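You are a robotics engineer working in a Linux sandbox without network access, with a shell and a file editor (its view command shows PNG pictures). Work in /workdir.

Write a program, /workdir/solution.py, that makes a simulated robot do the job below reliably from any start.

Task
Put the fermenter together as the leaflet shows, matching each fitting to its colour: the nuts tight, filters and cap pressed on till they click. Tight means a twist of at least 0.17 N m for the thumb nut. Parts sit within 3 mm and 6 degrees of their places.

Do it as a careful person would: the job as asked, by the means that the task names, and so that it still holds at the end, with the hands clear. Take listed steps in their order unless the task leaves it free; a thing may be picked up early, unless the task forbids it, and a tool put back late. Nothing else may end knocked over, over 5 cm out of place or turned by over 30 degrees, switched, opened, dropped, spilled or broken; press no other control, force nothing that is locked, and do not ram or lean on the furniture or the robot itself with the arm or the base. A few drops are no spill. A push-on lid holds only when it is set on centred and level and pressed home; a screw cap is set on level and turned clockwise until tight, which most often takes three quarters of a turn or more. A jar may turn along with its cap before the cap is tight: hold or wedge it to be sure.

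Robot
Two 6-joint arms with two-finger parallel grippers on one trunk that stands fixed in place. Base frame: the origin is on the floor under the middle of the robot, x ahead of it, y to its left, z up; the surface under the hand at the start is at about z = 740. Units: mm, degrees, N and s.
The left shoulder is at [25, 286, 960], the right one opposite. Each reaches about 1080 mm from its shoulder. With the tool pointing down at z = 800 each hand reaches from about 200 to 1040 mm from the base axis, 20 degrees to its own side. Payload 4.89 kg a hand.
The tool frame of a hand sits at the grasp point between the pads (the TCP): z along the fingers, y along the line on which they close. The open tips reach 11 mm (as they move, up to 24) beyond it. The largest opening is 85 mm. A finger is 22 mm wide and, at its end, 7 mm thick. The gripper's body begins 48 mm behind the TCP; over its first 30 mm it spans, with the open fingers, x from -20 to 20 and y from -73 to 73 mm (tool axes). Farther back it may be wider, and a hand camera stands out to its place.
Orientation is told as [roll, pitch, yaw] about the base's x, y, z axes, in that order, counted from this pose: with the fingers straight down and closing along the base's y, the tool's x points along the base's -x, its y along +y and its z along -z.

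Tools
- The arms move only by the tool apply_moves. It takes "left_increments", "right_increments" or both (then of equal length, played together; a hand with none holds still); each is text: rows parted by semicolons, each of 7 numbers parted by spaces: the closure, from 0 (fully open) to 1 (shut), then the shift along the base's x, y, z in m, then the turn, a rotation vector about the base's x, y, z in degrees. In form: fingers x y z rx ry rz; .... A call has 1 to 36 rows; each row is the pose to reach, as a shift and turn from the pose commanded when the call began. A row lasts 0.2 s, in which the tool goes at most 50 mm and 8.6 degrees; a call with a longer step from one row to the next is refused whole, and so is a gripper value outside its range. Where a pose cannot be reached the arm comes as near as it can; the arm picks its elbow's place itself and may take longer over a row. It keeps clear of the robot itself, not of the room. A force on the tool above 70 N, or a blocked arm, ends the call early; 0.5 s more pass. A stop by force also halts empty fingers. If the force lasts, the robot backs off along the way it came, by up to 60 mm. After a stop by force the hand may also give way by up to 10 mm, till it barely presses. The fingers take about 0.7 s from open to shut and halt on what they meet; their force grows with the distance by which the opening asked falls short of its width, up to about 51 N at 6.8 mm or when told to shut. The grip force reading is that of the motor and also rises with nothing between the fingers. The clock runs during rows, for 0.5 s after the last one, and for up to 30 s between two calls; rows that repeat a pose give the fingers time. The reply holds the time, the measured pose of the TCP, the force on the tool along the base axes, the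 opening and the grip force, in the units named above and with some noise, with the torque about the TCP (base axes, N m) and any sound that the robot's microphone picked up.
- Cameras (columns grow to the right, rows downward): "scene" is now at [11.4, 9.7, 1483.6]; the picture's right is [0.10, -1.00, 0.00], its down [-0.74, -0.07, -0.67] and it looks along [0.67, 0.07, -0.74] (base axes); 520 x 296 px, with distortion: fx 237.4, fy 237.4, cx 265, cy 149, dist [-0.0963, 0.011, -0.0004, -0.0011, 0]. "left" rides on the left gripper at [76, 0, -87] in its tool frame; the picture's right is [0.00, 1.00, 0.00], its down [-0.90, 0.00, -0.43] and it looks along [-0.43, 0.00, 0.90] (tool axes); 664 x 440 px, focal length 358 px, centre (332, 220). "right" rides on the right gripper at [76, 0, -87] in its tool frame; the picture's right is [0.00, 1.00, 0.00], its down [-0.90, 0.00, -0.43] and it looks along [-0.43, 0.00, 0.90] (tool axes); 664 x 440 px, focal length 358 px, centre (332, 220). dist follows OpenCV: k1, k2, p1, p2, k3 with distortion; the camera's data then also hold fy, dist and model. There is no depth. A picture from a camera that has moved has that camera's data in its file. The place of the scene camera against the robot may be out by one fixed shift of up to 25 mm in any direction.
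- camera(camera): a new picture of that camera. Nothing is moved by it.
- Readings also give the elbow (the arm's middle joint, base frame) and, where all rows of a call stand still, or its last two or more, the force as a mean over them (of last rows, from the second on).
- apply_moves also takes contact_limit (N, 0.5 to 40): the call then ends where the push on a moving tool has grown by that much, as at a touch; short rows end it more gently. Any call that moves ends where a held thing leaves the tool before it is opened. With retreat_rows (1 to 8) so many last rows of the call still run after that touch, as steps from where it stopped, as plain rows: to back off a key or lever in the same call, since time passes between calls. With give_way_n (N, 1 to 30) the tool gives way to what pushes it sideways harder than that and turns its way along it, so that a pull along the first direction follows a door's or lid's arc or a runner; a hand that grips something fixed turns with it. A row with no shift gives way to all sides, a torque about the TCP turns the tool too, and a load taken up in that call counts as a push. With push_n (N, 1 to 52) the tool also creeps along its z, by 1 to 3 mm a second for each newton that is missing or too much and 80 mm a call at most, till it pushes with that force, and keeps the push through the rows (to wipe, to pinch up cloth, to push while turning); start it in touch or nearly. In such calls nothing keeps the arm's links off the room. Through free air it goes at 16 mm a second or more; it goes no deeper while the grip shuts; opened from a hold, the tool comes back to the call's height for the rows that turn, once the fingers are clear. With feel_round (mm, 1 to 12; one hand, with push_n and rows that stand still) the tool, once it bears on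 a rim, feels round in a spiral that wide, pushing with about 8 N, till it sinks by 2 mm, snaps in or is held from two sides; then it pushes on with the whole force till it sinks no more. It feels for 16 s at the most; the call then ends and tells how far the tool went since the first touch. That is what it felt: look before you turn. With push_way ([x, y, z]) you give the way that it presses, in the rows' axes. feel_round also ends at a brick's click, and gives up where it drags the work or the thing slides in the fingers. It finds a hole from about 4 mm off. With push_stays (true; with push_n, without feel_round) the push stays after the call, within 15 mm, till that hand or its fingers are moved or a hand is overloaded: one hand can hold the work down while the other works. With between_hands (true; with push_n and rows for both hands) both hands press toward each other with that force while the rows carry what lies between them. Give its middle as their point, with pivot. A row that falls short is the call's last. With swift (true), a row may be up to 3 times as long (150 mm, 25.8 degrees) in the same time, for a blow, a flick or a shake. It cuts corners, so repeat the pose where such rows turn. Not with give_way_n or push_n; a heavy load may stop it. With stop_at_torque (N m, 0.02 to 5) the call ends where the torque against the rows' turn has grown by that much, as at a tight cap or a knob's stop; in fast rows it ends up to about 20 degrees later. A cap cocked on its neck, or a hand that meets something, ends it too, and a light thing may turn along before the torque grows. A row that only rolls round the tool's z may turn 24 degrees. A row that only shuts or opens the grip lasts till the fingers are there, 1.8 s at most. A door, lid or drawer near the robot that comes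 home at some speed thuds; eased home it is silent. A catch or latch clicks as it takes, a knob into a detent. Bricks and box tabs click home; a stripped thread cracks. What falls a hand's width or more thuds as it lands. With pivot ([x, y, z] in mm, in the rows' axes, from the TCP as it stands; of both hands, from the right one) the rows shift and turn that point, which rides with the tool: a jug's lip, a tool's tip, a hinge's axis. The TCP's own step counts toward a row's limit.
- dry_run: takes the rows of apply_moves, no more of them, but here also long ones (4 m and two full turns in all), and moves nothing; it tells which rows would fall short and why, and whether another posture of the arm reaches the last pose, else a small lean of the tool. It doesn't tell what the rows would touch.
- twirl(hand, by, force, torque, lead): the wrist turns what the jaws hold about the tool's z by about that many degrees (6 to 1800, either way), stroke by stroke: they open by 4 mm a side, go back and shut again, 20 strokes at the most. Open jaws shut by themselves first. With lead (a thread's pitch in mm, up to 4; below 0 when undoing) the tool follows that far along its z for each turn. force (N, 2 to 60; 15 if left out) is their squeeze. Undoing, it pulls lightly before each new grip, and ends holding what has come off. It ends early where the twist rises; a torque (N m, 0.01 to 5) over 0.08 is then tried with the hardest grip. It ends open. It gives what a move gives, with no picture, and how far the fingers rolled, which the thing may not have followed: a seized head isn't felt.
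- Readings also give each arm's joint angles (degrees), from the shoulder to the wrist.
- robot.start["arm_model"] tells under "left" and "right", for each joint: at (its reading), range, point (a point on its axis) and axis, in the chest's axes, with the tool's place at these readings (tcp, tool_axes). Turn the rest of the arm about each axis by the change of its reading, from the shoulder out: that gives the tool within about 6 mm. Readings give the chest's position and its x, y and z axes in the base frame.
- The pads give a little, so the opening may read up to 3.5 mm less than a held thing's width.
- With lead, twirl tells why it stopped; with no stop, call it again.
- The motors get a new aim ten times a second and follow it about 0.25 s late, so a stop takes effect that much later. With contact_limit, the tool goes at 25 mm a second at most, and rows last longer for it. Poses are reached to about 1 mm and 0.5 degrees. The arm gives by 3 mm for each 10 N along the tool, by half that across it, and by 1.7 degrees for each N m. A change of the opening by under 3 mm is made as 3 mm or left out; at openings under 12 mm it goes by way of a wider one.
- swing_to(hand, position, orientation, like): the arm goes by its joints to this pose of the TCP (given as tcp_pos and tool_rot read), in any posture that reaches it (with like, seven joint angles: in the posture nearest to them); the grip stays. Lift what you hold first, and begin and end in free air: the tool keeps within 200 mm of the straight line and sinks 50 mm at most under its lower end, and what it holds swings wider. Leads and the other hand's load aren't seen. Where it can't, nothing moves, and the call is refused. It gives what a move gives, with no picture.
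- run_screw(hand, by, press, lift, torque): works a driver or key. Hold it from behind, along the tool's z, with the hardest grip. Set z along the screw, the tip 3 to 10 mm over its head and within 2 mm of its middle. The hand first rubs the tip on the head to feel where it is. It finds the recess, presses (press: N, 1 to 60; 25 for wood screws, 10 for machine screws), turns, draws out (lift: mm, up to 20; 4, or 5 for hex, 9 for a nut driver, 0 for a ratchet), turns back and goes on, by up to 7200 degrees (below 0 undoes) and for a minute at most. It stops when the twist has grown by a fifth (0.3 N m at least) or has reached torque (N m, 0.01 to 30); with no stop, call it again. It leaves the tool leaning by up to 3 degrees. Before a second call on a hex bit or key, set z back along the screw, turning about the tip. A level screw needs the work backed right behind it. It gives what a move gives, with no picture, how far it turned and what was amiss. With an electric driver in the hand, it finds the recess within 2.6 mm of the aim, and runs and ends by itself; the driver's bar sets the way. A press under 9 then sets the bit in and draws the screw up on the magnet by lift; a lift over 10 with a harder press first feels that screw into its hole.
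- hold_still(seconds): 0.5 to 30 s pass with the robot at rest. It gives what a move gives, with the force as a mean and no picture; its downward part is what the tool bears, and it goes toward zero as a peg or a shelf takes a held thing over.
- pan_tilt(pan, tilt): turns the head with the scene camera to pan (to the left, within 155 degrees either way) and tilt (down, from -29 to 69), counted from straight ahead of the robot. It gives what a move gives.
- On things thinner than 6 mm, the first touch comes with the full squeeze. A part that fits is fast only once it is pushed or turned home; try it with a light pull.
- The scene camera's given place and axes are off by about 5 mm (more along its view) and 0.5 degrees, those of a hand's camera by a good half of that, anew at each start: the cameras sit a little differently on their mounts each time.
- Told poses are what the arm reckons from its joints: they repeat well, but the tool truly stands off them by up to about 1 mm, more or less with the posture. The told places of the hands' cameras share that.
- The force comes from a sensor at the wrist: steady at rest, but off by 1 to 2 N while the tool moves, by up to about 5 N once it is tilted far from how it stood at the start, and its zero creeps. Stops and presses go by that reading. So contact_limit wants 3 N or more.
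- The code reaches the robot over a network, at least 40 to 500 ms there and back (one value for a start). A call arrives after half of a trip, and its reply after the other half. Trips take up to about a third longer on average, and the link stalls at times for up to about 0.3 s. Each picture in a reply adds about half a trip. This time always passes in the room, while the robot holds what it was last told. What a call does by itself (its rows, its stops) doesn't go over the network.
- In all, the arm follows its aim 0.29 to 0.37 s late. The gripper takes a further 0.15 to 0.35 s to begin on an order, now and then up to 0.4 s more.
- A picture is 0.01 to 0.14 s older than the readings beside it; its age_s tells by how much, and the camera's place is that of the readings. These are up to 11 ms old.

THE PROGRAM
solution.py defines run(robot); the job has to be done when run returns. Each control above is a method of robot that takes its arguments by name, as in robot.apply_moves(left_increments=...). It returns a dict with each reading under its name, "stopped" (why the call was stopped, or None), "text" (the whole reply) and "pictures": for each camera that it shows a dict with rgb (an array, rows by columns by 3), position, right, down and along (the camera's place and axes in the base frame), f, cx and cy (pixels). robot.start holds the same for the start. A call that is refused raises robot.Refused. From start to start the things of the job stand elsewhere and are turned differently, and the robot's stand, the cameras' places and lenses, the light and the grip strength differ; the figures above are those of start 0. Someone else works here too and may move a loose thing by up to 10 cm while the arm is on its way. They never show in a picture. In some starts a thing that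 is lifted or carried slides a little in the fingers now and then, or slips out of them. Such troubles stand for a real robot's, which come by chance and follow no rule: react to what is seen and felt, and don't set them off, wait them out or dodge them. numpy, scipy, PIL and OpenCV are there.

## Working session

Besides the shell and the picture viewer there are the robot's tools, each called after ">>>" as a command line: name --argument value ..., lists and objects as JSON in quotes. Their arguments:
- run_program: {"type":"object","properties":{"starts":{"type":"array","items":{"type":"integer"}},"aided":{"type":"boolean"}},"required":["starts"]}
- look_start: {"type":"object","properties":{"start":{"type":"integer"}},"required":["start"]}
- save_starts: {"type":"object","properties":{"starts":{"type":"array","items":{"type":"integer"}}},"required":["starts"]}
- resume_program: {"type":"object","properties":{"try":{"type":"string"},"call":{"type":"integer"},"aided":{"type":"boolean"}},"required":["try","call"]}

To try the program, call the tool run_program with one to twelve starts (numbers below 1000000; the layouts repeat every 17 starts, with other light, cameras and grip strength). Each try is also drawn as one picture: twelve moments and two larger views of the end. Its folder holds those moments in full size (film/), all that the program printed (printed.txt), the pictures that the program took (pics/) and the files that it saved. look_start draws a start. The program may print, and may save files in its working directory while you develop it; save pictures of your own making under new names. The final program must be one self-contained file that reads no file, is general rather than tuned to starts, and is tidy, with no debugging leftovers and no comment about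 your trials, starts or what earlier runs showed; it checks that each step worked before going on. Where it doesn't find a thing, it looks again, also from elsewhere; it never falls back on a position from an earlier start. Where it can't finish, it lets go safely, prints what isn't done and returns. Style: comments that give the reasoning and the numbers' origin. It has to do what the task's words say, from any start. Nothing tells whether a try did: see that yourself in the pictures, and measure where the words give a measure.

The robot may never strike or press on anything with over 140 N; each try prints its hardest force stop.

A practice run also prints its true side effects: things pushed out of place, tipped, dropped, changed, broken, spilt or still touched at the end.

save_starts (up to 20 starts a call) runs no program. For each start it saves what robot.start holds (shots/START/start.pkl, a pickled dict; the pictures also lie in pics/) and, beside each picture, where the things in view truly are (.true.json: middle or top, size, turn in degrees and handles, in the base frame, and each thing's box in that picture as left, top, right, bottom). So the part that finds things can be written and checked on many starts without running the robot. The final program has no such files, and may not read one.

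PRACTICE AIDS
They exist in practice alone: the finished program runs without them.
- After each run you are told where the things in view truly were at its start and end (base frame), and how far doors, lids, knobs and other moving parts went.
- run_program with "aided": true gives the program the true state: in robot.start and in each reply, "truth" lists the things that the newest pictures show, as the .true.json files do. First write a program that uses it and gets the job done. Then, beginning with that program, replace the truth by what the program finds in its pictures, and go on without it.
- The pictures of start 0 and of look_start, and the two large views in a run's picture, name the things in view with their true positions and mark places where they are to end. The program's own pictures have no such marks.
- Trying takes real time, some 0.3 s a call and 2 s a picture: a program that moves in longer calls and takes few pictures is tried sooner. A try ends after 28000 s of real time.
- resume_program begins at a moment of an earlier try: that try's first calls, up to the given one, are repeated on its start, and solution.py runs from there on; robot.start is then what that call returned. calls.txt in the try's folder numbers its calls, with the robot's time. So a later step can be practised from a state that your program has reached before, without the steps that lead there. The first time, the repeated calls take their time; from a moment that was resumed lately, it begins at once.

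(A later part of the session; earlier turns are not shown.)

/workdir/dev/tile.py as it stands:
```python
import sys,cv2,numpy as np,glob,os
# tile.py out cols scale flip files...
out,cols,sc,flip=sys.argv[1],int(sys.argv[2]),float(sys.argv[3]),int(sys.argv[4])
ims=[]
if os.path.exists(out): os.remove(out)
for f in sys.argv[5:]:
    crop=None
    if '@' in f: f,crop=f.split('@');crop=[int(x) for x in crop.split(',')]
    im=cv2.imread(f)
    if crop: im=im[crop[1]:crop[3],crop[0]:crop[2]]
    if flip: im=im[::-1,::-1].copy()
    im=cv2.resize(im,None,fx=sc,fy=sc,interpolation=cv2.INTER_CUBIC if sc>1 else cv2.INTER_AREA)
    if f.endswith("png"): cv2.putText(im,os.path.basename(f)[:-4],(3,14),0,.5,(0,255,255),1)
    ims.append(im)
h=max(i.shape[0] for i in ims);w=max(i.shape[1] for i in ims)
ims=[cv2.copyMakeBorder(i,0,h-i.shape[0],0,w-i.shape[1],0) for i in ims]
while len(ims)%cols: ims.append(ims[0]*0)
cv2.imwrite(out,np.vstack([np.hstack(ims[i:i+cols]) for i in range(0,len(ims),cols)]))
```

```bash
cd /workdir && sed -n '/=== step 4/,$p' runs/013_start109/log.txt | head -14 | cut -c1-200; echo; sed -n '/=== step 5/,/=== step 6/p' runs/013_start106/log.txt | cut -c1-200; grep -n -E "===|PRINT|!!" runs/013_start106/log.txt | cut -c1-200 | tail -n +6
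```

```text
[134 417s] === step 4 head plate real 386
[134 417s] plan head plate [738.7 391.1 754.4] left cost 2.4 open 37 | yaw 32 lean -10 slack 199 | yaw 116 lean -10 slack 27 [832.3 -63.3 860. ]
[137 428s]   refit head plate 0.90 [ 0.2  0.1 -0. ] [0. 0. 0.]
[139 431s]   refit head plate 0.88 [ 0.2  0.3 -0.2] [ 0.  0. -0.]
[141 436s]   gripped 25.60 26 [-1.   0.5  0.8] [-0.2  0.2 -0.1]
[144 443s]     warily 0.72 0.72
[144 443s]   hold 0.72 [ 0.2 -0.   0. ] [-0.   0.   0.2] 25.60 [-0.8  0.7 -2.7]
[144 443s]   refit stand 0.17 [-0.7  1.9 -0.1] [0.  0.  0.4]
[144 443s] put back
[146 449s]     warily 0.83 0.82
[146 449s]   hold 0.83 [0.  0.  0.1] [-0.  -0.1 -0. ] 25.60 [-0.8  0.2 -2.6]
[148 456s]   lowered 7 [-0.1 -0.3 -0.2] [-1.2  0.3 -2.1] False
[149 458s] PRINT Trying again: the fermenter no longer stood where it had been seen.
[152 468s]   refit stand 0.78 [-0.   0.3  0. ] [0. 0. 0.]

[137 365s] === step 5 nut real 375
[137 365s] plan nut [ 667.  -127.1  749.1] left cost 0.6 open 34.6 | yaw -30 lean 0 slack 101 | yaw -16 lean 0 slack 126 [799.5 209.4 874.1]
[139 371s]   refit nut 0.95 [0.9 0.1 0.2] [0. 0. 0.]
[141 375s]   refit nut 0.93 [ 0.1 -0.   0.2] [0. 0. 0.]
[143 379s]   gripped 24.10 23.60 [ 0.7 -0.5  0.7] [0.3 0.3 0. ]
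[146 385s]     warily 0.86 0.88
[146 385s]   hold 0.86 [-0.3 -0.   0.3] [-0.4 -0.6 -0. ] 24.10 [ 0.9 -0.8 -0.1]
[146 385s]   refit head plate 0.88 [ 0.1  0.1 -0. ] [ 0.  0. -0.]
[148 390s]   lowered 7 [0.4 0.6 0. ] [1.8 0.  1.4] False
[151 396s]   refit head plate 0.87 [0.  0.1 0.1] [ 0.   0.  -0.1]
[151 396s]     warily 0.93 0.93
[151 396s]   inspect nut 0.93 [0.  0.6 0.1] [0. 0. 0.]
[151 396s]   wrench left 310 0.00 34.60 126.35
[154 406s]   refit head plate 0.90 [-0.1  0.3  0.2] [0. 0. 0.]
[156 408s]   refit head plate 0.92 [ 0.2 -0.2 -0.3] [ 0.  0. -0.]
[156 408s]   nut height 6.39 134.61 0.84
[159 415s]     stroke 1454 [ 0.7 -0.5  0.7] [0.  2.  0.3] 0.03 23.10
[162 425s]     stroke 1144 [ 1.1 -0.1  0.3] [-0.5  1.6  0.1] 0.04 24.10
[165 435s]     stroke 834 [ 1.  -0.3  0.7] [2.1 1.8 0.2] 0.02 24.10
[168 446s]     stroke 524 [ 1.2 -0.5  0.3] [-0.4  1.4  1.2] 0.05 23.10
[171 455s]     stroke 214 [ 0.9 -1.   0.2] [ 0.5 -0.2  0.1] 0.04 23.70
[174 464s]     stroke 0 [ 1.2 -0.4  0. ] [-0.1  1.6  0.3] 0.05 24.10
[176 466s]   refit head plate 0.66 [-0.1  0.1  0.3] [ 0.  0. -0.]
[176 466s]   nut height 0.08 128.57 0.82
[177 468s] === step 6 nut real 515
118:[101 282s] PRINT Trying again: the fermenter no longer stood where it had been seen.
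132:[119 323s] PRINT Trying again: the fermenter no longer stood where it had been seen.
146:[137 365s] === step 5 nut real 375
170:[177 468s] === step 6 nut real 515
194:[217 571s] === step 7 nut real 672
218:[257 677s] === step 8 nut real 853
245:[310 811s]     !! None stopped in row 12 (left hand): the torque grew by the amount asked; the commanded pose is now the measured one
246:[311 812s]     !! None stopped in row 3 (left hand): the torque grew by the amount asked; the commanded pose is now the measured one
247:[312 813s]     !! None stopped in row 3 (left hand): the torque grew by the amount asked; the commanded pose is now the measured one
248:[313 814s]     !! None stopped in row 2 (left hand): the torque grew by the amount asked; the commanded pose is now the measured one
249:[314 815s]     !! None stopped in row 2 (left hand): the torque grew by the amount asked; the commanded pose is now the measured one
250:[315 816s]     !! None stopped in row 2 (left hand): the torque grew by the amount asked; the commanded pose is now the measured one
251:[316 817s]     !! None stopped in row 2 (left hand): the torque grew by the amount asked; the commanded pose is now the measured one
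252:[317 818s]     !! None stopped in row 2 (left hand): the torque grew by the amount asked; the commanded pose is now the measured one
253:[318 819s]     !! None stopped in row 2 (left hand): the torque grew by the amount asked; the commanded pose is now the measured one
254:[319 820s]     !! None stopped in row 2 (left hand): the torque grew by the amount asked; the commanded pose is now the measured one
255:[320 821s]     !! None stopped in row 2 (left hand): the torque grew by the amount asked; the commanded pose is now the measured one
256:[321 822s]     !! None stopped in row 2 (left hand): the torque grew by the amount asked; the commanded pose is now the measured one
257:[322 823s]     !! None stopped in row 2 (left hand): the torque grew by the amount asked; the commanded pose is now the measured one
258:[323 824s]     !! None stopped in row 2 (left hand): the torque grew by the amount asked; the commanded pose is now the measured one
259:[324 825s]     !! None stopped in row 2 (left hand): the torque grew by the amount asked; the commanded pose is now the measured one
260:[325 826s]     !! None stopped in row 2 (left hand): the torque grew by the amount asked; the commanded pose is now the measured one
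261:[326 827s]     !! None stopped in row 2 (left hand): the torque grew by the amount asked; the commanded pose is now the measured one
262:[327 828s]     !! None stopped in row 2 (left hand): the torque grew by the amount asked; the commanded pose is now the measured one
263:[328 829s]     !! None stopped in row 2 (left hand): the torque grew by the amount asked; the commanded pose is now the measured one
264:[329 830s]     !! None stopped in row 2 (left hand): the torque grew by the amount asked; the commanded pose is now the measured one
265:[330 831s]     !! None stopped in row 1 (left hand): the torque grew by the amount asked; the commanded pose is now the measured one
266:[331 832s]     !! None stopped in row 1 (left hand): the torque grew by the amount asked; the commanded pose is now the measured one
267:[332 833s]     !! None stopped in row 1 (left hand): the torque grew by the amount asked; the commanded pose is now the measured one
268:[333 834s]     !! None stopped in row 1 (left hand): the torque grew by the amount asked; the commanded pose is now the measured one
269:[334 835s]     !! None stopped in row 1 (left hand): the torque grew by the amount asked; the commanded pose is now the measured one
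270:[335 836s]     !! None stopped in row 1 (left hand): the torque grew by the amount asked; the commanded pose is now the measured one
271:[336 837s]     !! None stopped in row 1 (left hand): the torque grew by the amount asked; the commanded pose is now the measured one
272:[337 838s]     !! None stopped in row 1 (left hand): the torque grew by the amount asked; the commanded pose is now the measured one
273:[338 839s]     !! None stopped in row 1 (left hand): the torque grew by the amount asked; the commanded pose is now the measured one
274:[339 840s]     !! None stopped in row 1 (left hand): the torque grew by the amount asked; the commanded pose is now the measured one
275:[340 841s]     !! None stopped in row 1 (left hand): the torque grew by the amount asked; the commanded pose is now the measured one
276:[341 842s]     !! None stopped in row 1 (left hand): the torque grew by the amount asked; the commanded pose is now the measured one
277:[342 843s]     !! None stopped in row 1 (left hand): the torque grew by the amount asked; the commanded pose is now the measured one
278:[343 844s]     !! None stopped in row 1 (left hand): the torque grew by the amount asked; the commanded pose is now the measured one
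279:[344 845s]     !! None stopped in row 1 (left hand): the torque grew by the amount asked; the commanded pose is now the measured one
280:[345 846s]     !! None stopped in row 1 (left hand): the torque grew by the amount asked; the commanded pose is now the measured one
281:[346 847s]     !! None stopped in row 1 (left hand): the torque grew by the amount asked; the commanded pose is now the measured one
282:[347 848s]     !! None stopped in row 1 (left hand): the torque grew by the amount asked; the commanded pose is now the measured one
283:[348 849s]     !! None stopped in row 1 (left hand): the torque grew by the amount asked; the commanded pose is now the measured one
284:[349 850s]     !! None stopped in row 1 (left hand): the torque grew by the amount asked; the commanded pose is now the measured one
285:[350 851s]     !! None stopped in row 1 (left hand): the torque grew by the amount asked; the commanded pose is now the measured one
292:[365 880s]     !! None stopped in row 9 (left hand): the torque grew by the amount asked; the commanded pose is now the measured one
293:[366 881s]     !! None stopped in row 2 (left hand): the torque grew by the amount asked; the commanded pose is now the measured one
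294:[367 882s]     !! None stopped in row 2 (left hand): the torque grew by the amount asked; the commanded pose is now the measured one
295:[368 882s]     !! None stopped in row 2 (left hand): the torque grew by the amount asked; the commanded pose is now the measured one
296:[369 884s]     !! None stopped in row 2 (left hand): the torque grew by the amount asked; the commanded pose is now the measured one
297:[370 884s]     !! None stopped in row 2 (left hand): the torque grew by the amount asked; the commanded pose is now the measured one
298:[371 885s]     !! None stopped in row 2 (left hand): the torque grew by the amount asked; the commanded pose is now the measured one
299:[372 886s]     !! None stopped in row 2 (left hand): the torque grew by the amount asked; the commanded pose is now the measured one
300:[373 887s]     !! None stopped in row 2 (left hand): the torque grew by the amount asked; the commanded pose is now the measured one
301:[374 888s]     !! None stopped in row 2 (left hand): the torque grew by the amount asked; the commanded pose is now the measured one
302:[375 889s]     !! None stopped in row 2 (left hand): the torque grew by the amount asked; the commanded pose is now the measured one
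303:[376 890s]     !! None stopped in row 2 (left hand): the torque grew by the amount asked; the commanded pose is now the measured one
304:[377 891s]     !! None stopped in row 2 (left hand): the torque grew by the amount asked; the commanded pose is now the measured one
305:[378 892s]     !! None stopped in row 2 (left hand): the torque grew by the amount asked; the commanded pose is now the measured one
306:[379 893s]     !! None stopped in row 2 (left hand): the torque grew by the amount asked; the commanded pose is now the measured one
307:[380 894s]     !! None stopped in row 2 (left hand): the torque grew by the amount asked; the commanded pose is now the measured one
308:[381 895s]     !! None stopped in row 2 (left hand): the torque grew by the amount asked; the commanded pose is now the measured one
309:[382 896s]     !! None stopped in row 2 (left hand): the torque grew by the amount asked; the commanded pose is now the measured one
310:[383 897s]     !! None stopped in row 2 (left hand): the torque grew by the amount asked; the commanded pose is now the measured one
311:[384 898s]     !! None stopped in row 2 (left hand): the torque grew by the amount asked; the commanded pose is now the measured one
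312:[385 898s]     !! None stopped in row 2 (left hand): the torque grew by the amount asked; the commanded pose is now the measured one
313:[386 899s]     !! None stopped in row 2 (left hand): the torque grew by the amount asked; the commanded pose is now the measured one
314:[387 900s]     !! None stopped in row 2 (left hand): the torque grew by the amount asked; the commanded pose is now the measured one
315:[388 901s]     !! None stopped in row 2 (left hand): the torque grew by the amount asked; the commanded pose is now the measured one
316:[389 902s]     !! None stopped in row 2 (left hand): the torque grew by the amount asked; the commanded pose is now the measured one
317:[390 903s]     !! None stopped in row 2 (left hand): the torque grew by the amount asked; the commanded pose is now the measured one
318:[391 904s]     !! None stopped in row 2 (left hand): the torque grew by the amount asked; the commanded pose is now the measured one
319:[392 905s]     !! None stopped in row 2 (left hand): the torque grew by the amount asked; the commanded pose is now the measured one
320:[393 906s]     !! None stopped in row 2 (left hand): the torque grew by the amount asked; the commanded pose is now the measured one
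321:[394 907s]     !! None stopped in row 2 (left hand): the torque grew by the amount asked; the commanded pose is now the measured one
322:[395 908s]     !! None stopped in row 2 (left hand): the torque grew by the amount asked; the commanded pose is now the measured one
323:[396 909s]     !! None stopped in row 2 (left hand): the torque grew by the amount asked; the commanded pose is now the measured one
324:[397 910s]     !! None stopped in row 2 (left hand): the torque grew by the amount asked; the commanded pose is now the measured one
325:[398 911s]     !! None stopped in row 2 (left hand): the torque grew by the amount asked; the commanded pose is now the measured one
326:[399 912s]     !! None stopped in row 2 (left hand): the torque grew by the amount asked; the commanded pose is now the measured one
327:[400 912s]     !! None stopped in row 2 (left hand): the torque grew by the amount asked; the commanded pose is now the measured one
328:[401 914s]     !! None stopped in row 2 (left hand): the torque grew by the amount asked; the commanded pose is now the measured one
329:[402 914s]     !! None stopped in row 2 (left hand): the torque grew by the amount asked; the commanded pose is now the measured one
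330:[403 915s]     !! None stopped in row 2 (left hand): the torque grew by the amount asked; the commanded pose is now the measured one
331:[404 916s]     !! None stopped in row 2 (left hand): the torque grew by the amount asked; the commanded pose is now the measured one
332:[405 917s]     !! None stopped in row 2 (left hand): the torque grew by the amount asked; the commanded pose is now the measured one
333:[406 918s]     !! None stopped in row 2 (left hand): the torque grew by the amount asked; the commanded pose is now the measured one
334:[407 919s]     !! None stopped in row 2 (left hand): the torque grew by the amount asked; the commanded pose is now the measured one
335:[408 920s]     !! None stopped in row 2 (left hand): the torque grew by the amount asked; the commanded pose is now the measured one
336:[409 921s]     !! None stopped in row 2 (left hand): the torque grew by the amount asked; the commanded pose is now the measured one
337:[410 922s]     !! None stopped in row 2 (left hand): the torque grew by the amount asked; the commanded pose is now the measured one
338:[411 923s]     !! None stopped in row 2 (left hand): the torque grew by the amount asked; the commanded pose is now the measured one
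339:[412 924s]     !! None stopped in row 2 (left hand): the torque grew by the amount asked; the commanded pose is now the measured one
340:[413 925s]     !! None stopped in row 2 (left hand): the torque grew by the amount asked; the commanded pose is now the measured one
341:[414 926s]     !! None stopped in row 2 (left hand): the torque grew by the amount asked; the commanded pose is now the measured one
342:[415 926s]     !! None stopped in row 2 (left hand): the torque grew by the amount asked; the commanded pose is now the measured one
343:[416 928s]     !! None stopped in row 2 (left hand): the torque grew by the amount asked; the commanded pose is now the measured one
344:[417 928s]     !! None stopped in row 2 (left hand): the torque grew by the amount asked; the commanded pose is now the measured one
345:[418 929s]     !! None stopped in row 2 (left hand): the torque grew by the amount asked; the commanded pose is now the measured one
346:[419 930s]     !! None stopped in row 2 (left hand): the torque grew by the amount asked; the commanded pose is now the measured one
347:[420 931s]     !! None stopped in row 2 (left hand): the torque grew by the amount asked; the commanded pose is now the measured one
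348:[421 932s]     !! None stopped in row 2 (left hand): the torque grew by the amount asked; the commanded pose is now the measured one
349:[422 933s]     !! None stopped in row 2 (left hand): the torque grew by the amount asked; the commanded pose is now the measured one
350:[423 934s]     !! None stopped in row 2 (left hand): the torque grew by the amount asked; the commanded pose is now the measured one
351:[424 935s]     !! None stopped in row 2 (left hand): the torque grew by the amount asked; the commanded pose is now the measured one
352:[425 936s]     !! None stopped in row 2 (left hand): the torque grew by the amount asked; the commanded pose is now the measured one
353:[426 937s]     !! None stopped in row 2 (left hand): the torque grew by the amount asked; the commanded pose is now the measured one
354:[427 938s]     !! None stopped in row 2 (left hand): the torque grew by the amount asked; the commanded pose is now the measured one
355:[428 939s]     !! None stopped in row 2 (left hand): the torque grew by the amount asked; the commanded pose is now the measured one
356:[429 940s]     !! None stopped in row 2 (left hand): the torque grew by the amount asked; the commanded pose is now the measured one
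357:[430 940s]     !! None stopped in row 2 (left hand): the torque grew by the amount asked; the commanded pose is now the measured one
358:[431 942s]     !! None stopped in row 2 (left hand): the torque grew by the amount asked; the commanded pose is now the measured one
359:[432 942s]     !! None stopped in row 2 (left hand): the torque grew by the amount asked; the commanded pose is now the measured one
360:[433 943s]     !! None stopped in row 2 (left hand): the torque grew by the amount asked; the commanded pose is now the measured one
361:[434 944s]     !! None stopped in row 2 (left hand): the torque grew by the amount asked; the commanded pose is now the measured one
362:[435 945s]     !! None stopped in row 2 (left hand): the torque grew by the amount asked; the commanded pose is now the measured one
363:[436 946s]     !! None stopped in row 2 (left hand): the torque grew by the amount asked; the commanded pose is now the measured one
364:[437 947s]     !! None stopped in row 2 (left hand): the torque grew by the amount asked; the commanded pose is now the measured one
365:[438 948s]     !! None stopped in row 2 (left hand): the torque grew by the amount asked; the commanded pose is now the measured one
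366:[439 949s]     !! None stopped in row 2 (left hand): the torque grew by the amount asked; the commanded pose is now the measured one
367:[440 950s]     !! None stopped in row 2 (left hand): the torque grew by the amount asked; the commanded pose is now the measured one
368:[441 951s]     !! None stopped in row 2 (left hand): the torque grew by the amount asked; the commanded pose is now the measured one
369:[442 952s]     !! None stopped in row 2 (left hand): the torque grew by the amount asked; the commanded pose is now the measured one
370:[443 953s]     !! None stopped in row 2 (left hand): the torque grew by the amount asked; the commanded pose is now the measured one
371:[444 954s]     !! None stopped in row 2 (left hand): the torque grew by the amount asked; the commanded pose is now the measured one
372:[445 954s]     !! None stopped in row 2 (left hand): the torque grew by the amount asked; the commanded pose is now the measured one
373:[446 956s]     !! None stopped in row 2 (left hand): the torque grew by the amount asked; the commanded pose is now the measured one
374:[447 956s]     !! None stopped in row 2 (left hand): the torque grew by the amount asked; the commanded pose is now the measured one
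375:[448 957s]     !! None stopped in row 2 (left hand): the torque grew by the amount asked; the commanded pose is now the measured one
376:[449 958s]     !! None stopped in row 2 (left hand): the torque grew by the amount asked; the commanded pose is now the measured one
377:[450 959s]     !! None stopped in row 2 (left hand): the torque grew by the amount asked; the commanded pose is now the measured one
378:[451 960s]     !! None stopped in row 2 (left hand): the torque grew by the amount asked; the commanded pose is now the measured one
379:[452 961s]     !! None stopped in row 2 (left hand): the torque grew by the amount asked; the commanded pose is now the measured one
380:[453 962s]     !! None stopped in row 2 (left hand): the torque grew by the amount asked; the commanded pose is now the measured one
381:[454 963s]     !! None stopped in row 2 (left hand): the torque grew by the amount asked; the commanded pose is now the measured one
382:[455 964s]     !! None stopped in row 2 (left hand): the torque grew by the amount asked; the commanded pose is now the measured one
383:[456 965s]     !! None stopped in row 2 (left hand): the torque grew by the amount asked; the commanded pose is now the measured one
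384:[457 966s]     !! None stopped in row 2 (left hand): the torque grew by the amount asked; the commanded pose is now the measured one
385:[458 966s]     !! None stopped in row 2 (left hand): the torque grew by the amount asked; the commanded pose is now the measured one
386:[459 967s]     !! None stopped in row 2 (left hand): the torque grew by the amount asked; the commanded pose is now the measured one
387:[460 968s]     !! None stopped in row 2 (left hand): the torque grew by the amount asked; the commanded pose is now the measured one
388:[461 969s]     !! None stopped in row 2 (left hand): the torque grew by the amount asked; the commanded pose is now the measured one
389:[462 970s]     !! None stopped in row 2 (left hand): the torque grew by the amount asked; the commanded pose is now the measured one
390:[463 971s]     !! None stopped in row 2 (left hand): the torque grew by the amount asked; the commanded pose is now the measured one
391:[464 972s]     !! None stopped in row 2 (left hand): the torque grew by the amount asked; the commanded pose is now the measured one
392:[465 973s]     !! None stopped in row 2 (left hand): the torque grew by the amount asked; the commanded pose is now the measured one
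393:[466 974s]     !! None stopped in row 2 (left hand): the torque grew by the amount asked; the commanded pose is now the measured one
394:[467 975s]     !! None stopped in row 2 (left hand): the torque grew by the amount asked; the commanded pose is now the measured one
395:[468 976s]     !! None stopped in row 2 (left hand): the torque grew by the amount asked; the commanded pose is now the measured one
396:[469 977s]     !! None stopped in row 2 (left hand): the torque grew by the amount asked; the commanded pose is now the measured one
397:[470 978s]     !! None stopped in row 2 (left hand): the torque grew by the amount asked; the commanded pose is now the measured one
398:[471 979s]     !! None stopped in row 2 (left hand): the torque grew by the amount asked; the commanded pose is now the measured one
399:[472 980s]     !! None stopped in row 1 (left hand): the torque grew by the amount asked; the commanded pose is now the measured one
400:[473 980s]     !! None stopped in row 1 (left hand): the torque grew by the amount asked; the commanded pose is now the measured one
401:[474 982s]     !! None stopped in row 1 (left hand): the torque grew by the amount asked; the commanded pose is now the measured one
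402:[475 982s]     !! None stopped in row 1 (left hand): the torque grew by the amount asked; the commanded pose is now the measured one
403:[476 983s]     !! None stopped in row 1 (left hand): the torque grew by the amount asked; the commanded pose is now the measured one
404:[477 984s]     !! None stopped in row 1 (left hand): the torque grew by the amount asked; the commanded pose is now the measured one
405:[478 985s]     !! None stopped in row 1 (left hand): the torque grew by the amount asked; the commanded pose is now the measured one
406:[479 986s]     !! None stopped in row 1 (left hand): the torque grew by the amount asked; the commanded pose is now the measured one
407:[480 987s]     !! None stopped in row 1 (left hand): the torque grew by the amount asked; the commanded pose is now the measured one
408:[481 988s]     !! None stopped in row 1 (left hand): the torque grew by the amount asked; the commanded pose is now the measured one
409:[482 989s]     !! None stopped in row 1 (left hand): the torque grew by the amount asked; the commanded pose is now the measured one
410:[483 990s]     !! None stopped in row 1 (left hand): the torque grew by the amount asked; the commanded pose is now the measured one
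411:[484 990s]     !! None stopped in row 1 (left hand): the torque grew by the amount asked; the commanded pose is now the measured one
412:[485 991s]     !! None stopped in row 1 (left hand): the torque grew by the amount asked; the commanded pose is now the measured one
413:[486 992s]     !! None stopped in row 1 (left hand): the torque grew by the amount asked; the commanded pose is now the measured one
414:[487 993s]     !! None stopped in row 1 (left hand): the torque grew by the amount asked; the commanded pose is now the measured one
415:[488 994s]     !! None stopped in row 1 (left hand): the torque grew by the amount asked; the commanded pose is now the measured one
416:[489 995s]     !! None stopped in row 1 (left hand): the torque grew by the amount asked; the commanded pose is now the measured one
417:[490 996s]     !! None stopped in row 1 (left hand): the torque grew by the amount asked; the commanded pose is now the measured one
418:[491 997s]     !! None stopped in row 1 (left hand): the torque grew by the amount asked; the commanded pose is now the measured one
419:[492 998s]     !! None stopped in row 1 (left hand): the torque grew by the amount asked; the commanded pose is now the measured one
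420:[493 999s]     !! None stopped in row 1 (left hand): the torque grew by the amount asked; the commanded pose is now the measured one
421:[494 1000s]     !! None stopped in row 1 (left hand): the torque grew by the amount asked; the commanded pose is now the measured one
422:[495 1000s]     !! None stopped in row 1 (left hand): the torque grew by the amount asked; the commanded pose is now the measured one
423:[496 1001s]     !! None stopped in row 1 (left hand): the torque grew by the amount asked; the commanded pose is now the measured one
424:[497 1002s]     !! None stopped in row 1 (left hand): the torque grew by the amount asked; the commanded pose is now the measured one
425:[498 1003s]     !! None stopped in row 1 (left hand): the torque grew by the amount asked; the commanded pose is now the measured one
426:[499 1004s]     !! None stopped in row 1 (left hand): the torque grew by the amount asked; the commanded pose is now the measured one
427:[500 1005s]     !! None stopped in row 1 (left hand): the torque grew by the amount asked; the commanded pose is now the measured one
428:[501 1006s]     !! None stopped in row 1 (left hand): the torque grew by the amount asked; the commanded pose is now the measured one
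429:[502 1007s]     !! None stopped in row 1 (left hand): the torque grew by the amount asked; the commanded pose is now the measured one
430:[503 1008s]     !! None stopped in row 1 (left hand): the torque grew by the amount asked; the commanded pose is now the measured one
431:[504 1008s] PRINT Trying again: a move was refused (row 1 steps farther than a row can; nothing moved).
432:[505 1010s]     !! None stopped in row 6 (left hand): the held thing left the tool; the commanded pose is now the measured one
433:[505 1010s] PRINT Trying again: the left hand did not arrive (stopped in row 6 (left hand): the held thing left the tool; the commanded pose is now the measured one).
445:[536 1071s]     !! None stopped in row 14 (left hand): the torque grew by the amount asked; the commanded pose is now the measured one
446:[537 1072s]     !! None stopped in row 1 (left hand): the torque grew by the amount asked; the commanded pose is now the measured one
447:[538 1073s]     !! None stopped in row 1 (left hand): the torque grew by the amount asked; the commanded pose is now the measured one
448:[539 1074s]     !! None stopped in row 1 (left hand): the torque grew by the amount asked; the commanded pose is now the measured one
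449:[540 1075s]     !! None stopped in row 1 (left hand): the torque grew by the amount asked; the commanded pose is now the measured one
450:[541 1076s]     !! None stopped in row 1 (left hand): the torque grew by the amount asked; the commanded pose is now the measured one
451:[542 1077s]     !! None stopped in row 1 (left hand): the torque grew by the amount asked; the commanded pose is now the measured one
452:[543 1078s]     !! None stopped in row 1 (left hand): the torque grew by the amount asked; the commanded pose is now the measured one
477:[604 1185s] === step 9 temperature probe real 2298
489:[619 1227s] === step 10 oxygen probe real 2331
501:[634 1269s] === step 11 acidity probe real 2377
513:[649 1313s] === step 12 sampling pipe real 2415
525:[663 1351s] === step 13 exhaust cooler real 2448
537:[677 1380s] === step 14 air pipe real 2476
549:[693 1425s] === step 15 cap real 2515
566:[714 1476s]     !! snap None
568:[715 1478s] PRINT Trying again: the left hand did not arrive (it stands off its aim).
569:[716 1481s] PRINT Trying again: the left hand did not arrive (it stands off its aim).
570:[717 1482s] PRINT Trying again: the left hand did not arrive (it stands off its aim).
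571:[718 1484s] PRINT Trying again: the left hand did not arrive (it stands off its aim).
572:[719 1486s] PRINT Trying again: the left hand did not arrive (it stands off its aim).
```

```bash
cd /workdir && grep -v "torque grew" runs/013_start106/log.txt | sed -n '/=== step 8/,/=== step 9/p' | tail -n +24 | cut -c1-170 | grep -v -E "^ " ; sed -n '/=== step 15/,$p' runs/013_start106/log.txt | head -20 | tail -13| cut -c1-170; grep -A1 -E "^#(310|311|312|313|350|351|352|503|504|713|714|715) " runs/013_start106/raw.txt | grep -v '^--' | sed -E 's/\| joint angles[^|]*\]//; s/stopped in row.*STOP/STOP/; s/gripper_force/gf/' | cut -c1-260
```

```text
[296 777s]   nut height 0.66 128.64 0.85
[297 779s]   wrench left 310 0.00 34.60 127.74
[299 787s]   refit head plate 0.90 [-0.   0.   0.4] [ 0.   0.  -0.2]
[305 798s]     twists 310 0.05 [ 0.  -2.  -0.1 -1.2] [3.8 0.9 0.5]
[350 851s]     twists 619 0.02 [  0.    4.    2.   -5.  -10.   -8.  -11.  -14.   -9.   -7.  -12.  -13.  -17.  -15.  -13.  -13.1 -15.  -20.  -19.  -20.  -23.  -21.  -21.1 
[355 860s]     twists 640 0.02 [ 0. 13. 23. 25.] [1.2 0.  0.2]
[356 862s]     released 0.26
[357 864s]   wrench left 320 0.00 34.60 260.04
[359 868s]   refit head plate 0.70 [-0.2  0.1  0.3] [0.  0.  0.7]
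[504 1008s] PRINT Trying again: a move was refused (row 1 steps farther than a row can; nothing moved).
[505 1010s]     !! None stopped in row 6 (left hand): the held thing left the tool; the commanded pose is now the measured one
[505 1010s] PRINT Trying again: the left hand did not arrive (stopped in row 6 (left hand): the held thing left the tool; the commanded pose is now the measured one).
[508 1016s]   refit head plate 0.08 [-0.6 -4.9  0. ] [0.  0.  7.4]
[510 1020s]   wrench left 310 0.00 34.60 156.79
[513 1030s]   refit head plate 0.89 [0.8 0.8 0.1] [ 0.  0. -0.]
[518 1038s]     twists 14 0.04 [ 0.   7.7 39.8] [-1.7 -4.3 -0.6]
[519 1040s]     released 0.41
[520 1042s]   wrench left 320 0.00 34.60 291.83
[522 1046s]   refit head plate 0.78 [-0.3 -0.  -0.1] [ 0.  0. -0.]
[526 1053s]     twists 7 0.04 [ 0.  29.1] [ 1.1 -4.2 -0.3]
[527 1054s]     released 0.29
[528 1056s]   wrench left 310 0.00 34.60 218.35
[530 1060s]   refit head plate 0.44 [-0.2  0.  -0.2] [0.  0.  0.1]
[543 1078s]     twists 309 0.05 [  0.    0.9   0.9 -14.  -13.  -15.  -15.  -13.  -13.   -4.9 -12. ] [ 0.8 -0.8 -0.1]
[550 1090s]     twists 344 0.02 [ 0.  13.1 16.2 22.3 23.  32.1] [-1.7 -4.7 -0.2]
[551 1092s]     released 0.31
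[552 1094s]   wrench left 320 0.00 34.60 243.15
[554 1098s]   refit head plate 0.80 [ 0.2 -0.2  0.1] [ 0.   0.  -0.1]
[560 1110s]     twists 320 0.05 [0.  1.2 0.2 2.1] [ 1.3 -3.1  0. ]
[568 1122s]     twists 362 0.03 [ 0.   3.1  7.1 12.9 16.  21.  29. ] [ 0.4 -0.3  0.2]
[569 1124s]     released 0.30
[570 1126s]   wrench left 310 0.00 34.60 156.62
[572 1130s]   refit head plate 0.88 [ 0.1 -0.   0.2] [0. 0. 0.]
[577 1137s]     twists 14 0.01 [ 0. 11. 43.] [ 0.4 -0.4  0.1]
[578 1139s]     released 0.41
[579 1141s]   wrench left 320 0.00 34.60 291.96
[581 1145s]   refit head plate 0.78 [-0.2  0.1 -0.2] [0. 0. 0.]
[585 1152s]     twists 7 0.03 [ 0.  27.2] [ 0.6 -3.2  2.5]
[586 1153s]     released 0.25
[587 1155s]   wrench left 310 0.00 34.60 218.76
[589 1159s]   refit head plate 0.37 [-0.   0.  -0.3] [0.  0.  0.1]
[593 1166s]     twists 7 0.05 [ 0. 32.] [ 1.6 -3.5 -0.3]
[594 1167s]     released 0.35
[595 1169s]   wrench left 320 0.00 34.60 243.41
[597 1173s]   refit head plate 0.80 [0.1 0.1 0.2] [ 0.   0.  -0.1]
[602 1181s]     twists 14 0.03 [ 0.  11.2 28. ] [-0.3 -4.4  0.3]
[603 1183s]     released 0.27
[604 1185s] === step 9 temperature probe real 2298
[703 1451s]   refit head plate 0.82 [0.3 0.1 0.2] [0.  0.  0.2]
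[703 1451s]   refit sampling pipe 0.74 [0.1 0.1 0.1] [0. 0. 0.]
[705 1455s]   lowered 7 [ 0.4 -0.3  7.2] [ 0.6  1.  -0.4] False
[706 1457s]   lowered 12 [ 0.5 -0.1  1.1] [ 0.3 -0.3  1.2] False
[709 1464s]   refit head plate 0.81 [-0.1  0.   0. ] [0. 0. 0.]
[709 1464s]     warily 0.80 0.81
[709 1464s]   inspect cap 0.80 [ 0.6 -0.6  0.3] [0. 0. 0.]
[711 1468s]   refit head plate 0.79 [ 0.  -0.   0.1] [0. 0. 0.]
[712 1472s]   touched left 0.00 [-0.   0.2 -1.1] False
[713 1474s]   pressed 20 [ 0.5  0.1 -1.6] [-1.6  0.1 17.3] 0.00 False None
[714 1476s]     !! snap None
[714 1476s]   pressed 30 [ 0.5  0.  -2.4] [-3.4  0.5 28.1] 0.00 True None
[715 1478s] PRINT Trying again: the left hand did not arrive (it stands off its aim).
#310 apply_moves {'left_increments': '14 rows .. 1.00000 0.00000 0.00000 -0.00082 0.00000 0.00000 -296.00000', 'stop_at_torque': 0.1}
time_s: 810.8 | tcp_pos: [799.4, 209.9, 896.9] | tool_rot: [0.0, 0.0, -64.0] | contact_force: [0.3, 0.7, 0.0] | ft_torque: [0.06, 0.09, -0.03] | finger_gap: 23.1 | gf: 48.6  | STOP=stopped in row 12 (left hand): the torque grew by the amount asked; the command
#311 apply_moves {'left_increments': '5 rows .. 1.00000 -0.00003 -0.00034 -0.00029 -0.00000 -0.00000 -96.00000', 'stop_at_torque': 0.1}
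time_s: 811.9 | tcp_pos: [799.4, 209.9, 896.9] | tool_rot: [0.0, 0.0, -69.9] | contact_force: [1.5, -0.7, 0.5] | ft_torque: [0.16, 0.21, -0.08] | finger_gap: 23.1 | gf: 48.3  | STOP=stopped in row 3 (left hand): the torque grew by the amount asked; the command
#312 apply_moves {'left_increments': '5 rows .. 1.00000 -0.00003 -0.00034 -0.00029 -0.00000 -0.00000 -90.10000', 'stop_at_torque': 0.1}
time_s: 813.0 | tcp_pos: [799.4, 209.9, 896.9] | tool_rot: [0.0, 0.0, -77.8] | contact_force: [1.0, -0.4, 0.2] | ft_torque: [0.09, 0.18, -0.06] | finger_gap: 23.1 | gf: 48.8  | STOP=stopped in row 3 (left hand): the torque grew by the amount asked; the command
#313 apply_moves {'left_increments': '4 rows .. 1.00000 -0.00003 -0.00034 -0.00029 0.00000 0.00000 -82.20000', 'stop_at_torque': 0.1}
time_s: 814.0 | tcp_pos: [799.4, 209.9, 896.9] | tool_rot: [0.0, 0.0, -83.1] | contact_force: [1.1, -0.1, -0.2] | ft_torque: [0.07, 0.1, -0.09] | finger_gap: 23.1 | gf: 49.0  | STOP=stopped in row 2 (left hand): the torque grew by the amount asked; the command
#350 apply_moves {'left_increments': '1 rows ..1.00000 -0.00023 -0.00024 -0.00009 -0.09361 -0.03518 -1.20000', 'stop_at_torque': 0.1}
time_s: 851.0 | tcp_pos: [799.6, 209.8, 896.7] | tool_rot: [-0.1, 0.1, -159.0] | contact_force: [1.7, -0.2, -0.2] | ft_torque: [-0.06, 0.22, -0.02] | finger_gap: 23.1 | gf: 48.1  | STOP=stopped in row 1 (left hand): the torque grew by the amount asked; the com
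#351 apply_moves {'left_increments': '17 rows .. 0.59294 -0.00023 -0.00024 -0.00009 0.57528 -0.67356 308.99846'}
time_s: 855.6 | tcp_pos: [799.6, 209.6, 896.8] | tool_rot: [0.2, 0.0, 150.1] | contact_force: [1.0, -0.5, 0.0] | ft_torque: [0.06, 0.14, 0.02] | finger_gap: 34.5 | gf: 0.1 
#352 apply_moves {'left_increments': '2 rows .. 1.00000 0.00000 0.00000 0.00000 0.00000 0.00000 0.00000'}
time_s: 857.4 | tcp_pos: [799.7, 209.7, 897.0] | tool_rot: [0.1, 0.0, 150.1] | contact_force: [1.5, 0.6, 0.5] | mean force: [1.44, 0.04, 0.15] | ft_torque: [0.01, 0.14, 0.03] | finger_gap: 23.7 | gf: 48.5 
#503 apply_moves {'left_increments': '1 rows ..1.00000 -0.00043 -0.00058 0.00152 0.48397 -0.99009 -12.09963', 'stop_at_torque': 0.1}
time_s: 1007.6 | tcp_pos: [677.8, 282.1, 896.0] | tool_rot: [0.0, -1.1, -148.2] | contact_force: [0.9, 0.5, -0.3] | ft_torque: [-0.03, 0.16, -0.02] | finger_gap: 23.7 | gf: 49.1  | STOP=stopped in row 1 (left hand): the torque grew by the amount asked; the com
#504 apply_moves {'left_increments': '1 rows ..1.00000 -0.00073 -0.00048 0.00212 0.48133 -0.99126 -11.79964', 'stop_at_torque': 0.1}

#713 apply_moves {'left_increments': '8 rows .. 1.00000 0.00000 0.00000 0.00000 0.00000 0.00000 0.00000', 'push_n': 20, 'push_way': [0, 0, -1]}
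time_s: 1474.0 | tcp_pos: [699.9, 284.8, 951.4] | tool_rot: [0.0, -0.2, -0.1] | contact_force: [-2.6, 0.4, 21.1] | mean force: [-1.65, 0.11, 17.28] | ft_torque: [0.05, 0.26, 0.05] | finger_gap: 0.0 | gf: 38.8 
#714 apply_moves {'left_increments': '8 rows .. 1.00000 0.00000 0.00000 0.00000 0.00000 0.00000 0.00000', 'push_n': 30, 'push_way': [0, 0, -1]}
time_s: 1476.4 | tcp_pos: [699.9, 284.7, 950.6] | tool_rot: [0.1, -0.3, -0.1] | contact_force: [-3.5, 0.4, 29.0] | mean force: [-3.42, 0.47, 28.05] | ft_torque: [0.09, 0.38, 0.04] | finger_gap: 0.0 | gf: 38.9  | heard: snap STOP=None ['heard']
#715 apply_moves {'left_increments': '6 rows .. 1.00000 0.00000 0.00000 0.03200 0.00000 0.00000 0.00000'}
time_s: 1478.4 | tcp_pos: [699.4, 284.8, 968.6] | tool_rot: [0.0, 0.0, -0.1] | contact_force: [1.0, -0.6, -0.9] | mean force: [0.88, -0.56, -0.59] | ft_torque: [0.11, 0.16, 0.02] | finger_gap: 0.0 | gf: 40.0 
```

```bash
cd /workdir && python3 dev/tile.py v/a.png 4 1 0 runs/013_start109/o0144*stand.jpg $(ls runs/013_start106/o0*_stand.jpg | tail -5 | sed -n '1p;3p;5p') ; python3 dev/tile.py v/b.png 2 1 1 runs/013_start109/p0144.png runs/013_start106/p0096.png; python3 - <<'EOF'
import cv2,numpy as np
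a=cv2.imread('v/a.png');b=cv2.imread('v/b.png');w=max(a.shape[1],b.shape[1])
cv2.imwrite('v/a.png',np.vstack([np.pad(x,((0,0),(0,w-x.shape[1]),(0,0))) for x in (a,b)]))
EOF
sed -n '/=== step 4/,/=== step 5/p' runs/013_start106/log.txt | grep -E "stand|lowered|inspect|felt" | cut -c1-120;  sed -n '/=== step 4/,/=== step 5/p' runs/013_start117/log.txt | grep -E "stand|lowered|inspect|felt" | cut -c1-120
```

```text
[96 269s]   refit stand 0.21 [ 0.2  0.1 -0.1] [ 0.   0.  -0.1]
[100 280s]   lowered 7 [ 0.1  0.3 -0.1] [ 0.7 -0.5 -1.8] False
[103 288s]   refit stand 0.77 [-0.2 -0.3 -0. ] [ 0.  0. -0.]
[114 310s]   refit stand 0.21 [0.2 0.4 0. ] [ 0.  0. -0.]
[118 321s]   lowered 7 [0.6 0.4 0.1] [-0.2 -0.4 -1.2] False
[121 328s]   refit stand 0.78 [-0.1  0.1  0. ] [0. 0. 0.]
[132 351s]   refit stand 0.23 [0.5 0.  0. ] [ 0.   0.  -0.1]
[134 358s]   lowered 7 [ 0.8 -0.4  0. ] [ 0.2 -0.7 -1.6] False
[137 365s]   refit stand 0.31 [ 0.1 -0.3  0. ] [ 0.   0.  -0.1]
[137 365s]   inspect head plate 0.88 [ 0.4 -0.3  0.4] [ 0.   0.  -0.2]
[99 286s]   refit stand 0.33 [-0.6 -3.1 -0. ] [ 0.  0. -0.]
[101 292s]   lowered 7 [0.3 0.1 0.5] [-0.6  0.  -2.2] False
[104 300s]   refit stand 0.28 [ 0.1  0.4 -0. ] [0.  0.  0.1]
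[104 300s]   inspect head plate 0.89 [0.5 0.4 0.4] [0. 0. 0.]
```

View /workdir/v/a.png

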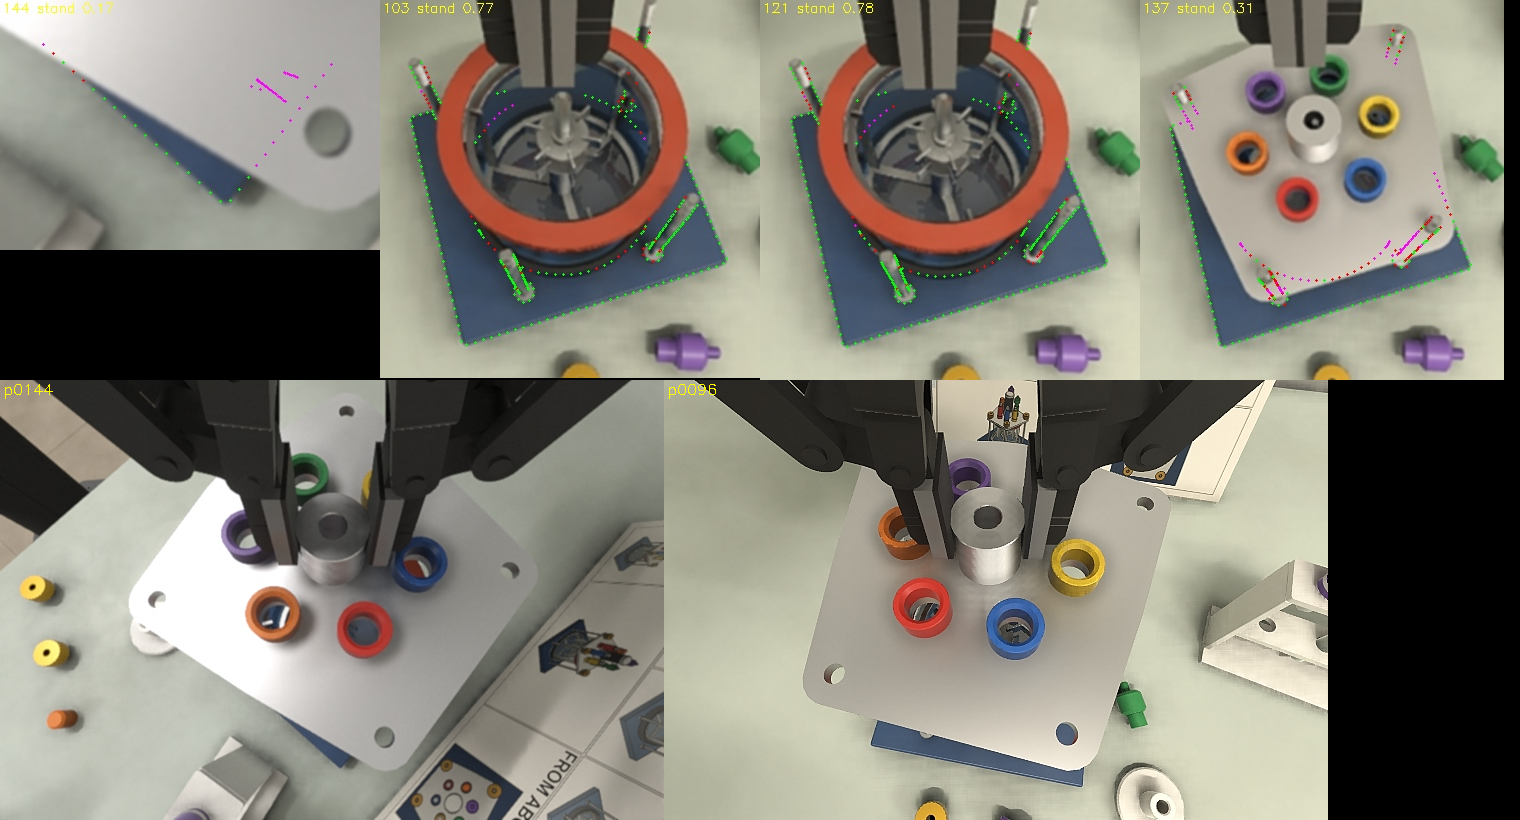

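```bash
cd /workdir && grep -v "torque grew" runs/013_start117/log.txt | grep -B12 -A12 "slipped out" | cut -c1-190;  grep -v "torque grew" runs/013_start117/log.txt | grep -E "nut height|twists|released|wrench|PRINT" | cut -c1-130 | head -50
```

```text
[99 286s]   hold 0.83 [-0.3 -0.  -0.2] [ 0.2 -0.3 -0. ] 26.00 [ 0.2  0.  -3. ]
[99 286s]   refit stand 0.33 [-0.6 -3.1 -0. ] [ 0.  0. -0.]
[101 292s]   lowered 7 [0.3 0.1 0.5] [-0.6  0.  -2.2] False
[104 300s]   refit stand 0.28 [ 0.1  0.4 -0. ] [0.  0.  0.1]
[104 300s]     warily 0.89 0.89
[104 300s]   inspect head plate 0.89 [0.5 0.4 0.4] [0. 0. 0.]
[104 300s] === step 5 nut real 314
[104 300s] plan nut [ 487.2 -336.7  749.8] right cost 0.7 open 34.6 | yaw -10 lean 0 slack 491 | yaw 44 lean 0 slack 192 [ 708.4 -151.9  874.4]
[107 311s]   refit nut 0.91 [ 0.6  0.7 -0.2] [0. 0. 0.]
[109 314s]   refit nut 0.90 [ 0.1 -0.2 -0.3] [0. 0. 0.]
[111 319s]   gripped 23.20 23.60 [-0.3  0.3  0.3] [ 0.1 -0.4 -0.1]
[112 320s]     !! None stopped in row 6 (right hand): the held thing left the tool; the commanded pose is now the measured one
[113 323s] PRINT Trying again: the nut slipped out of the fingers.
[115 328s]   refit head plate 0.87 [-0.5  0.   0.3] [0.  0.  0.1]
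[117 333s] sighted nut 0.92 [ 447.7 -317.9  749.4]
[117 333s] plan nut [588.6  87.4 749.4] right cost 0.7 open 34.6 | yaw 30 lean 0 slack 187 | yaw 44 lean 0 slack 192 [ 708.  -151.8  874.6]
[119 339s]   refit nut 0.93 [-0.2  0.2 -0. ] [0. 0. 0.]
[121 343s]   refit nut 0.91 [-0.  -0.1  0.1] [0. 0. 0.]
[123 347s]   gripped 23.60 23.60 [-0.6  0.1  0.7] [0.2 0.3 0.6]
[126 353s]     warily 0.86 0.87
[126 353s]   hold 0.86 [-0.1  0.   0.5] [ 0.3  1.1 -0. ] 23.60 [-0.6  0.3  0. ]
[126 353s]   refit head plate 0.84 [-0.2 -0.1 -0.1] [ 0.   0.  -0.1]
[128 359s]   lowered 7 [ 0.   0.9 -0. ] [-0.7  0.5  0.8] False
[131 365s]   refit head plate 0.85 [ 0.1  0.3 -0.1] [0.  0.  0.1]
[131 365s]     warily 0.88 0.88
[113 323s] PRINT Trying again: the nut slipped out of the fingers.
[131 365s]   wrench right 320 0.00 34.60 192.74
[136 378s]   nut height 6.75 135.52 0.83
[156 437s]   nut height 0.39 129.15 0.79
[187 504s]   wrench left 320 0.00 34.60 163.38
[192 520s]   nut height 0.85 129.19 0.71
[209 560s]   wrench right 320 0.00 34.60 115.65
[214 572s]   nut height 6.83 135.56 0.84
[234 631s]   nut height 0.25 129.11 0.83
[249 664s]   wrench right 320 0.00 34.60 253.52
[254 676s]   nut height 6.64 135.35 0.82
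[274 736s]   nut height 0.27 129.08 0.84
[275 738s]   wrench right 320 0.00 34.60 193.92
[283 758s]     twists 320 -0.00 [0.  2.  1.1 0. ] [-0.1  3.3 -0.1]
[326 810s]     twists 639 -0.02 [  0.    3.    3.1  -5.8 -10.  -10.9 -11.9 -13.  -13.9  -8.1 -12.  -10.9 -15.9 -12.9 -13.  -17.  -
[335 823s]     twists 688 -0.02 [ 0. 17. 13. 15. 24. 25. 25. 30.] [-0.6  1.   0.1]
[336 825s]     released 0.30
[337 827s]   wrench left 320 0.00 34.60 162.77
[346 851s]     twists 320 0.02 [0.  2.  1.  0.9] [2.9 1.7 0. ]
[351 863s]     twists 640 0.01 [0.  1.  2.  0.9] [ 3.1  1.9 -0.2]
[356 875s]     twists 960 0.01 [0.  2.  2.  1.9] [ 2.5  1.7 -0.3]
[361 887s]     twists 1280 0.01 [0.  2.  2.  3.3] [-0.3  3.5 -0.3]
[380 915s]     twists 1600 0.02 [  0.    3.    2.   -9.1  -7.  -10.   -5.   -4.9  -5.1  -7.1  -6.   -5.9  -9.   -7.   -7.   -8.   
[428 969s]     twists 1920 0.01 [ 0.   9.  10.  10.   9.  11.  11.  10.  10.  10.  13.9 11.9 12.  15.  14.  12.8 12.8 12.8 13.9 13
[429 971s] PRINT Trying again: a nut keeps turning without getting tight.
[432 984s]   wrench right 320 0.00 34.60 195.35
[440 1002s]     twists 14 0.00 [ 0.   7.  31.1] [-0.6  3.2  0.6]
[441 1004s]     released 0.32
[442 1006s]   wrench left 320 0.00 30.60 162.47
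[451 1028s]     twists 21 0.02 [ 0. 17. 21. 25.] [-0.1 -0.2  0. ]
[452 1030s]     released 0.26
[453 1032s]   wrench right 320 0.00 34.60 116.72
[507 1103s]     twists 319 -0.00 [  0.    0.8   1.8 -11.2 -14.1 -13.  -16.  -16.  -18.  -18.  -16.1 -19.1 -20.  -17.1 -15.9 -18.  
[512 1112s]     twists 340 -0.01 [ 0.  17.   8.1 32.1] [-1.6  0.   1.6]
[513 1114s]     released 0.33
[514 1116s]   wrench right 320 0.00 34.60 254.90
[522 1131s]     twists 320 0.00 [0.  2.  3.  2.9] [-0.4  2.7  1. ]
[631 1244s] PRINT Trying again: a move was refused (row 1 steps farther than a row can; nothing moved).
[632 1246s] PRINT Trying again: the right hand did not arrive (stopped in row 5 (right hand): the held thing left the tool; the co
[634 1249s]   wrench right 320 0.00 34.60 212.89
[643 1268s]     twists 21 0.00 [ 0.  15.1 22.  42.9] [0.7 2.9 0.7]
[644 1269s]     released 0.44
[645 1271s]   wrench left 320 0.00 30.60 173.43
[902 1541s]     twists 319 0.03 [  0.    1.    1.  -13.1 -13.1  -9.1 -11.1 -12.1 -13.1 -15.  -15.1 -16.  -16.1 -17.1 -19.  -18.1 -
[906 1549s]     twists 333 0.02 [ 0.  13.  43.9] [-0.7 -2.4  0. ]
[907 1551s]     released 0.44
[908 1553s]   wrench right 320 0.00 34.60 129.21
[922 1582s] PRINT Trying again: a move was refused (row 1 steps farther than a row can; nothing moved).
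[923 1585s] PRINT Trying again: the right hand did not arrive (stopped in row 10 (right hand): the held thing left the tool; the c
[927 1592s]   wrench left 320 0.00 34.60 49.19
```

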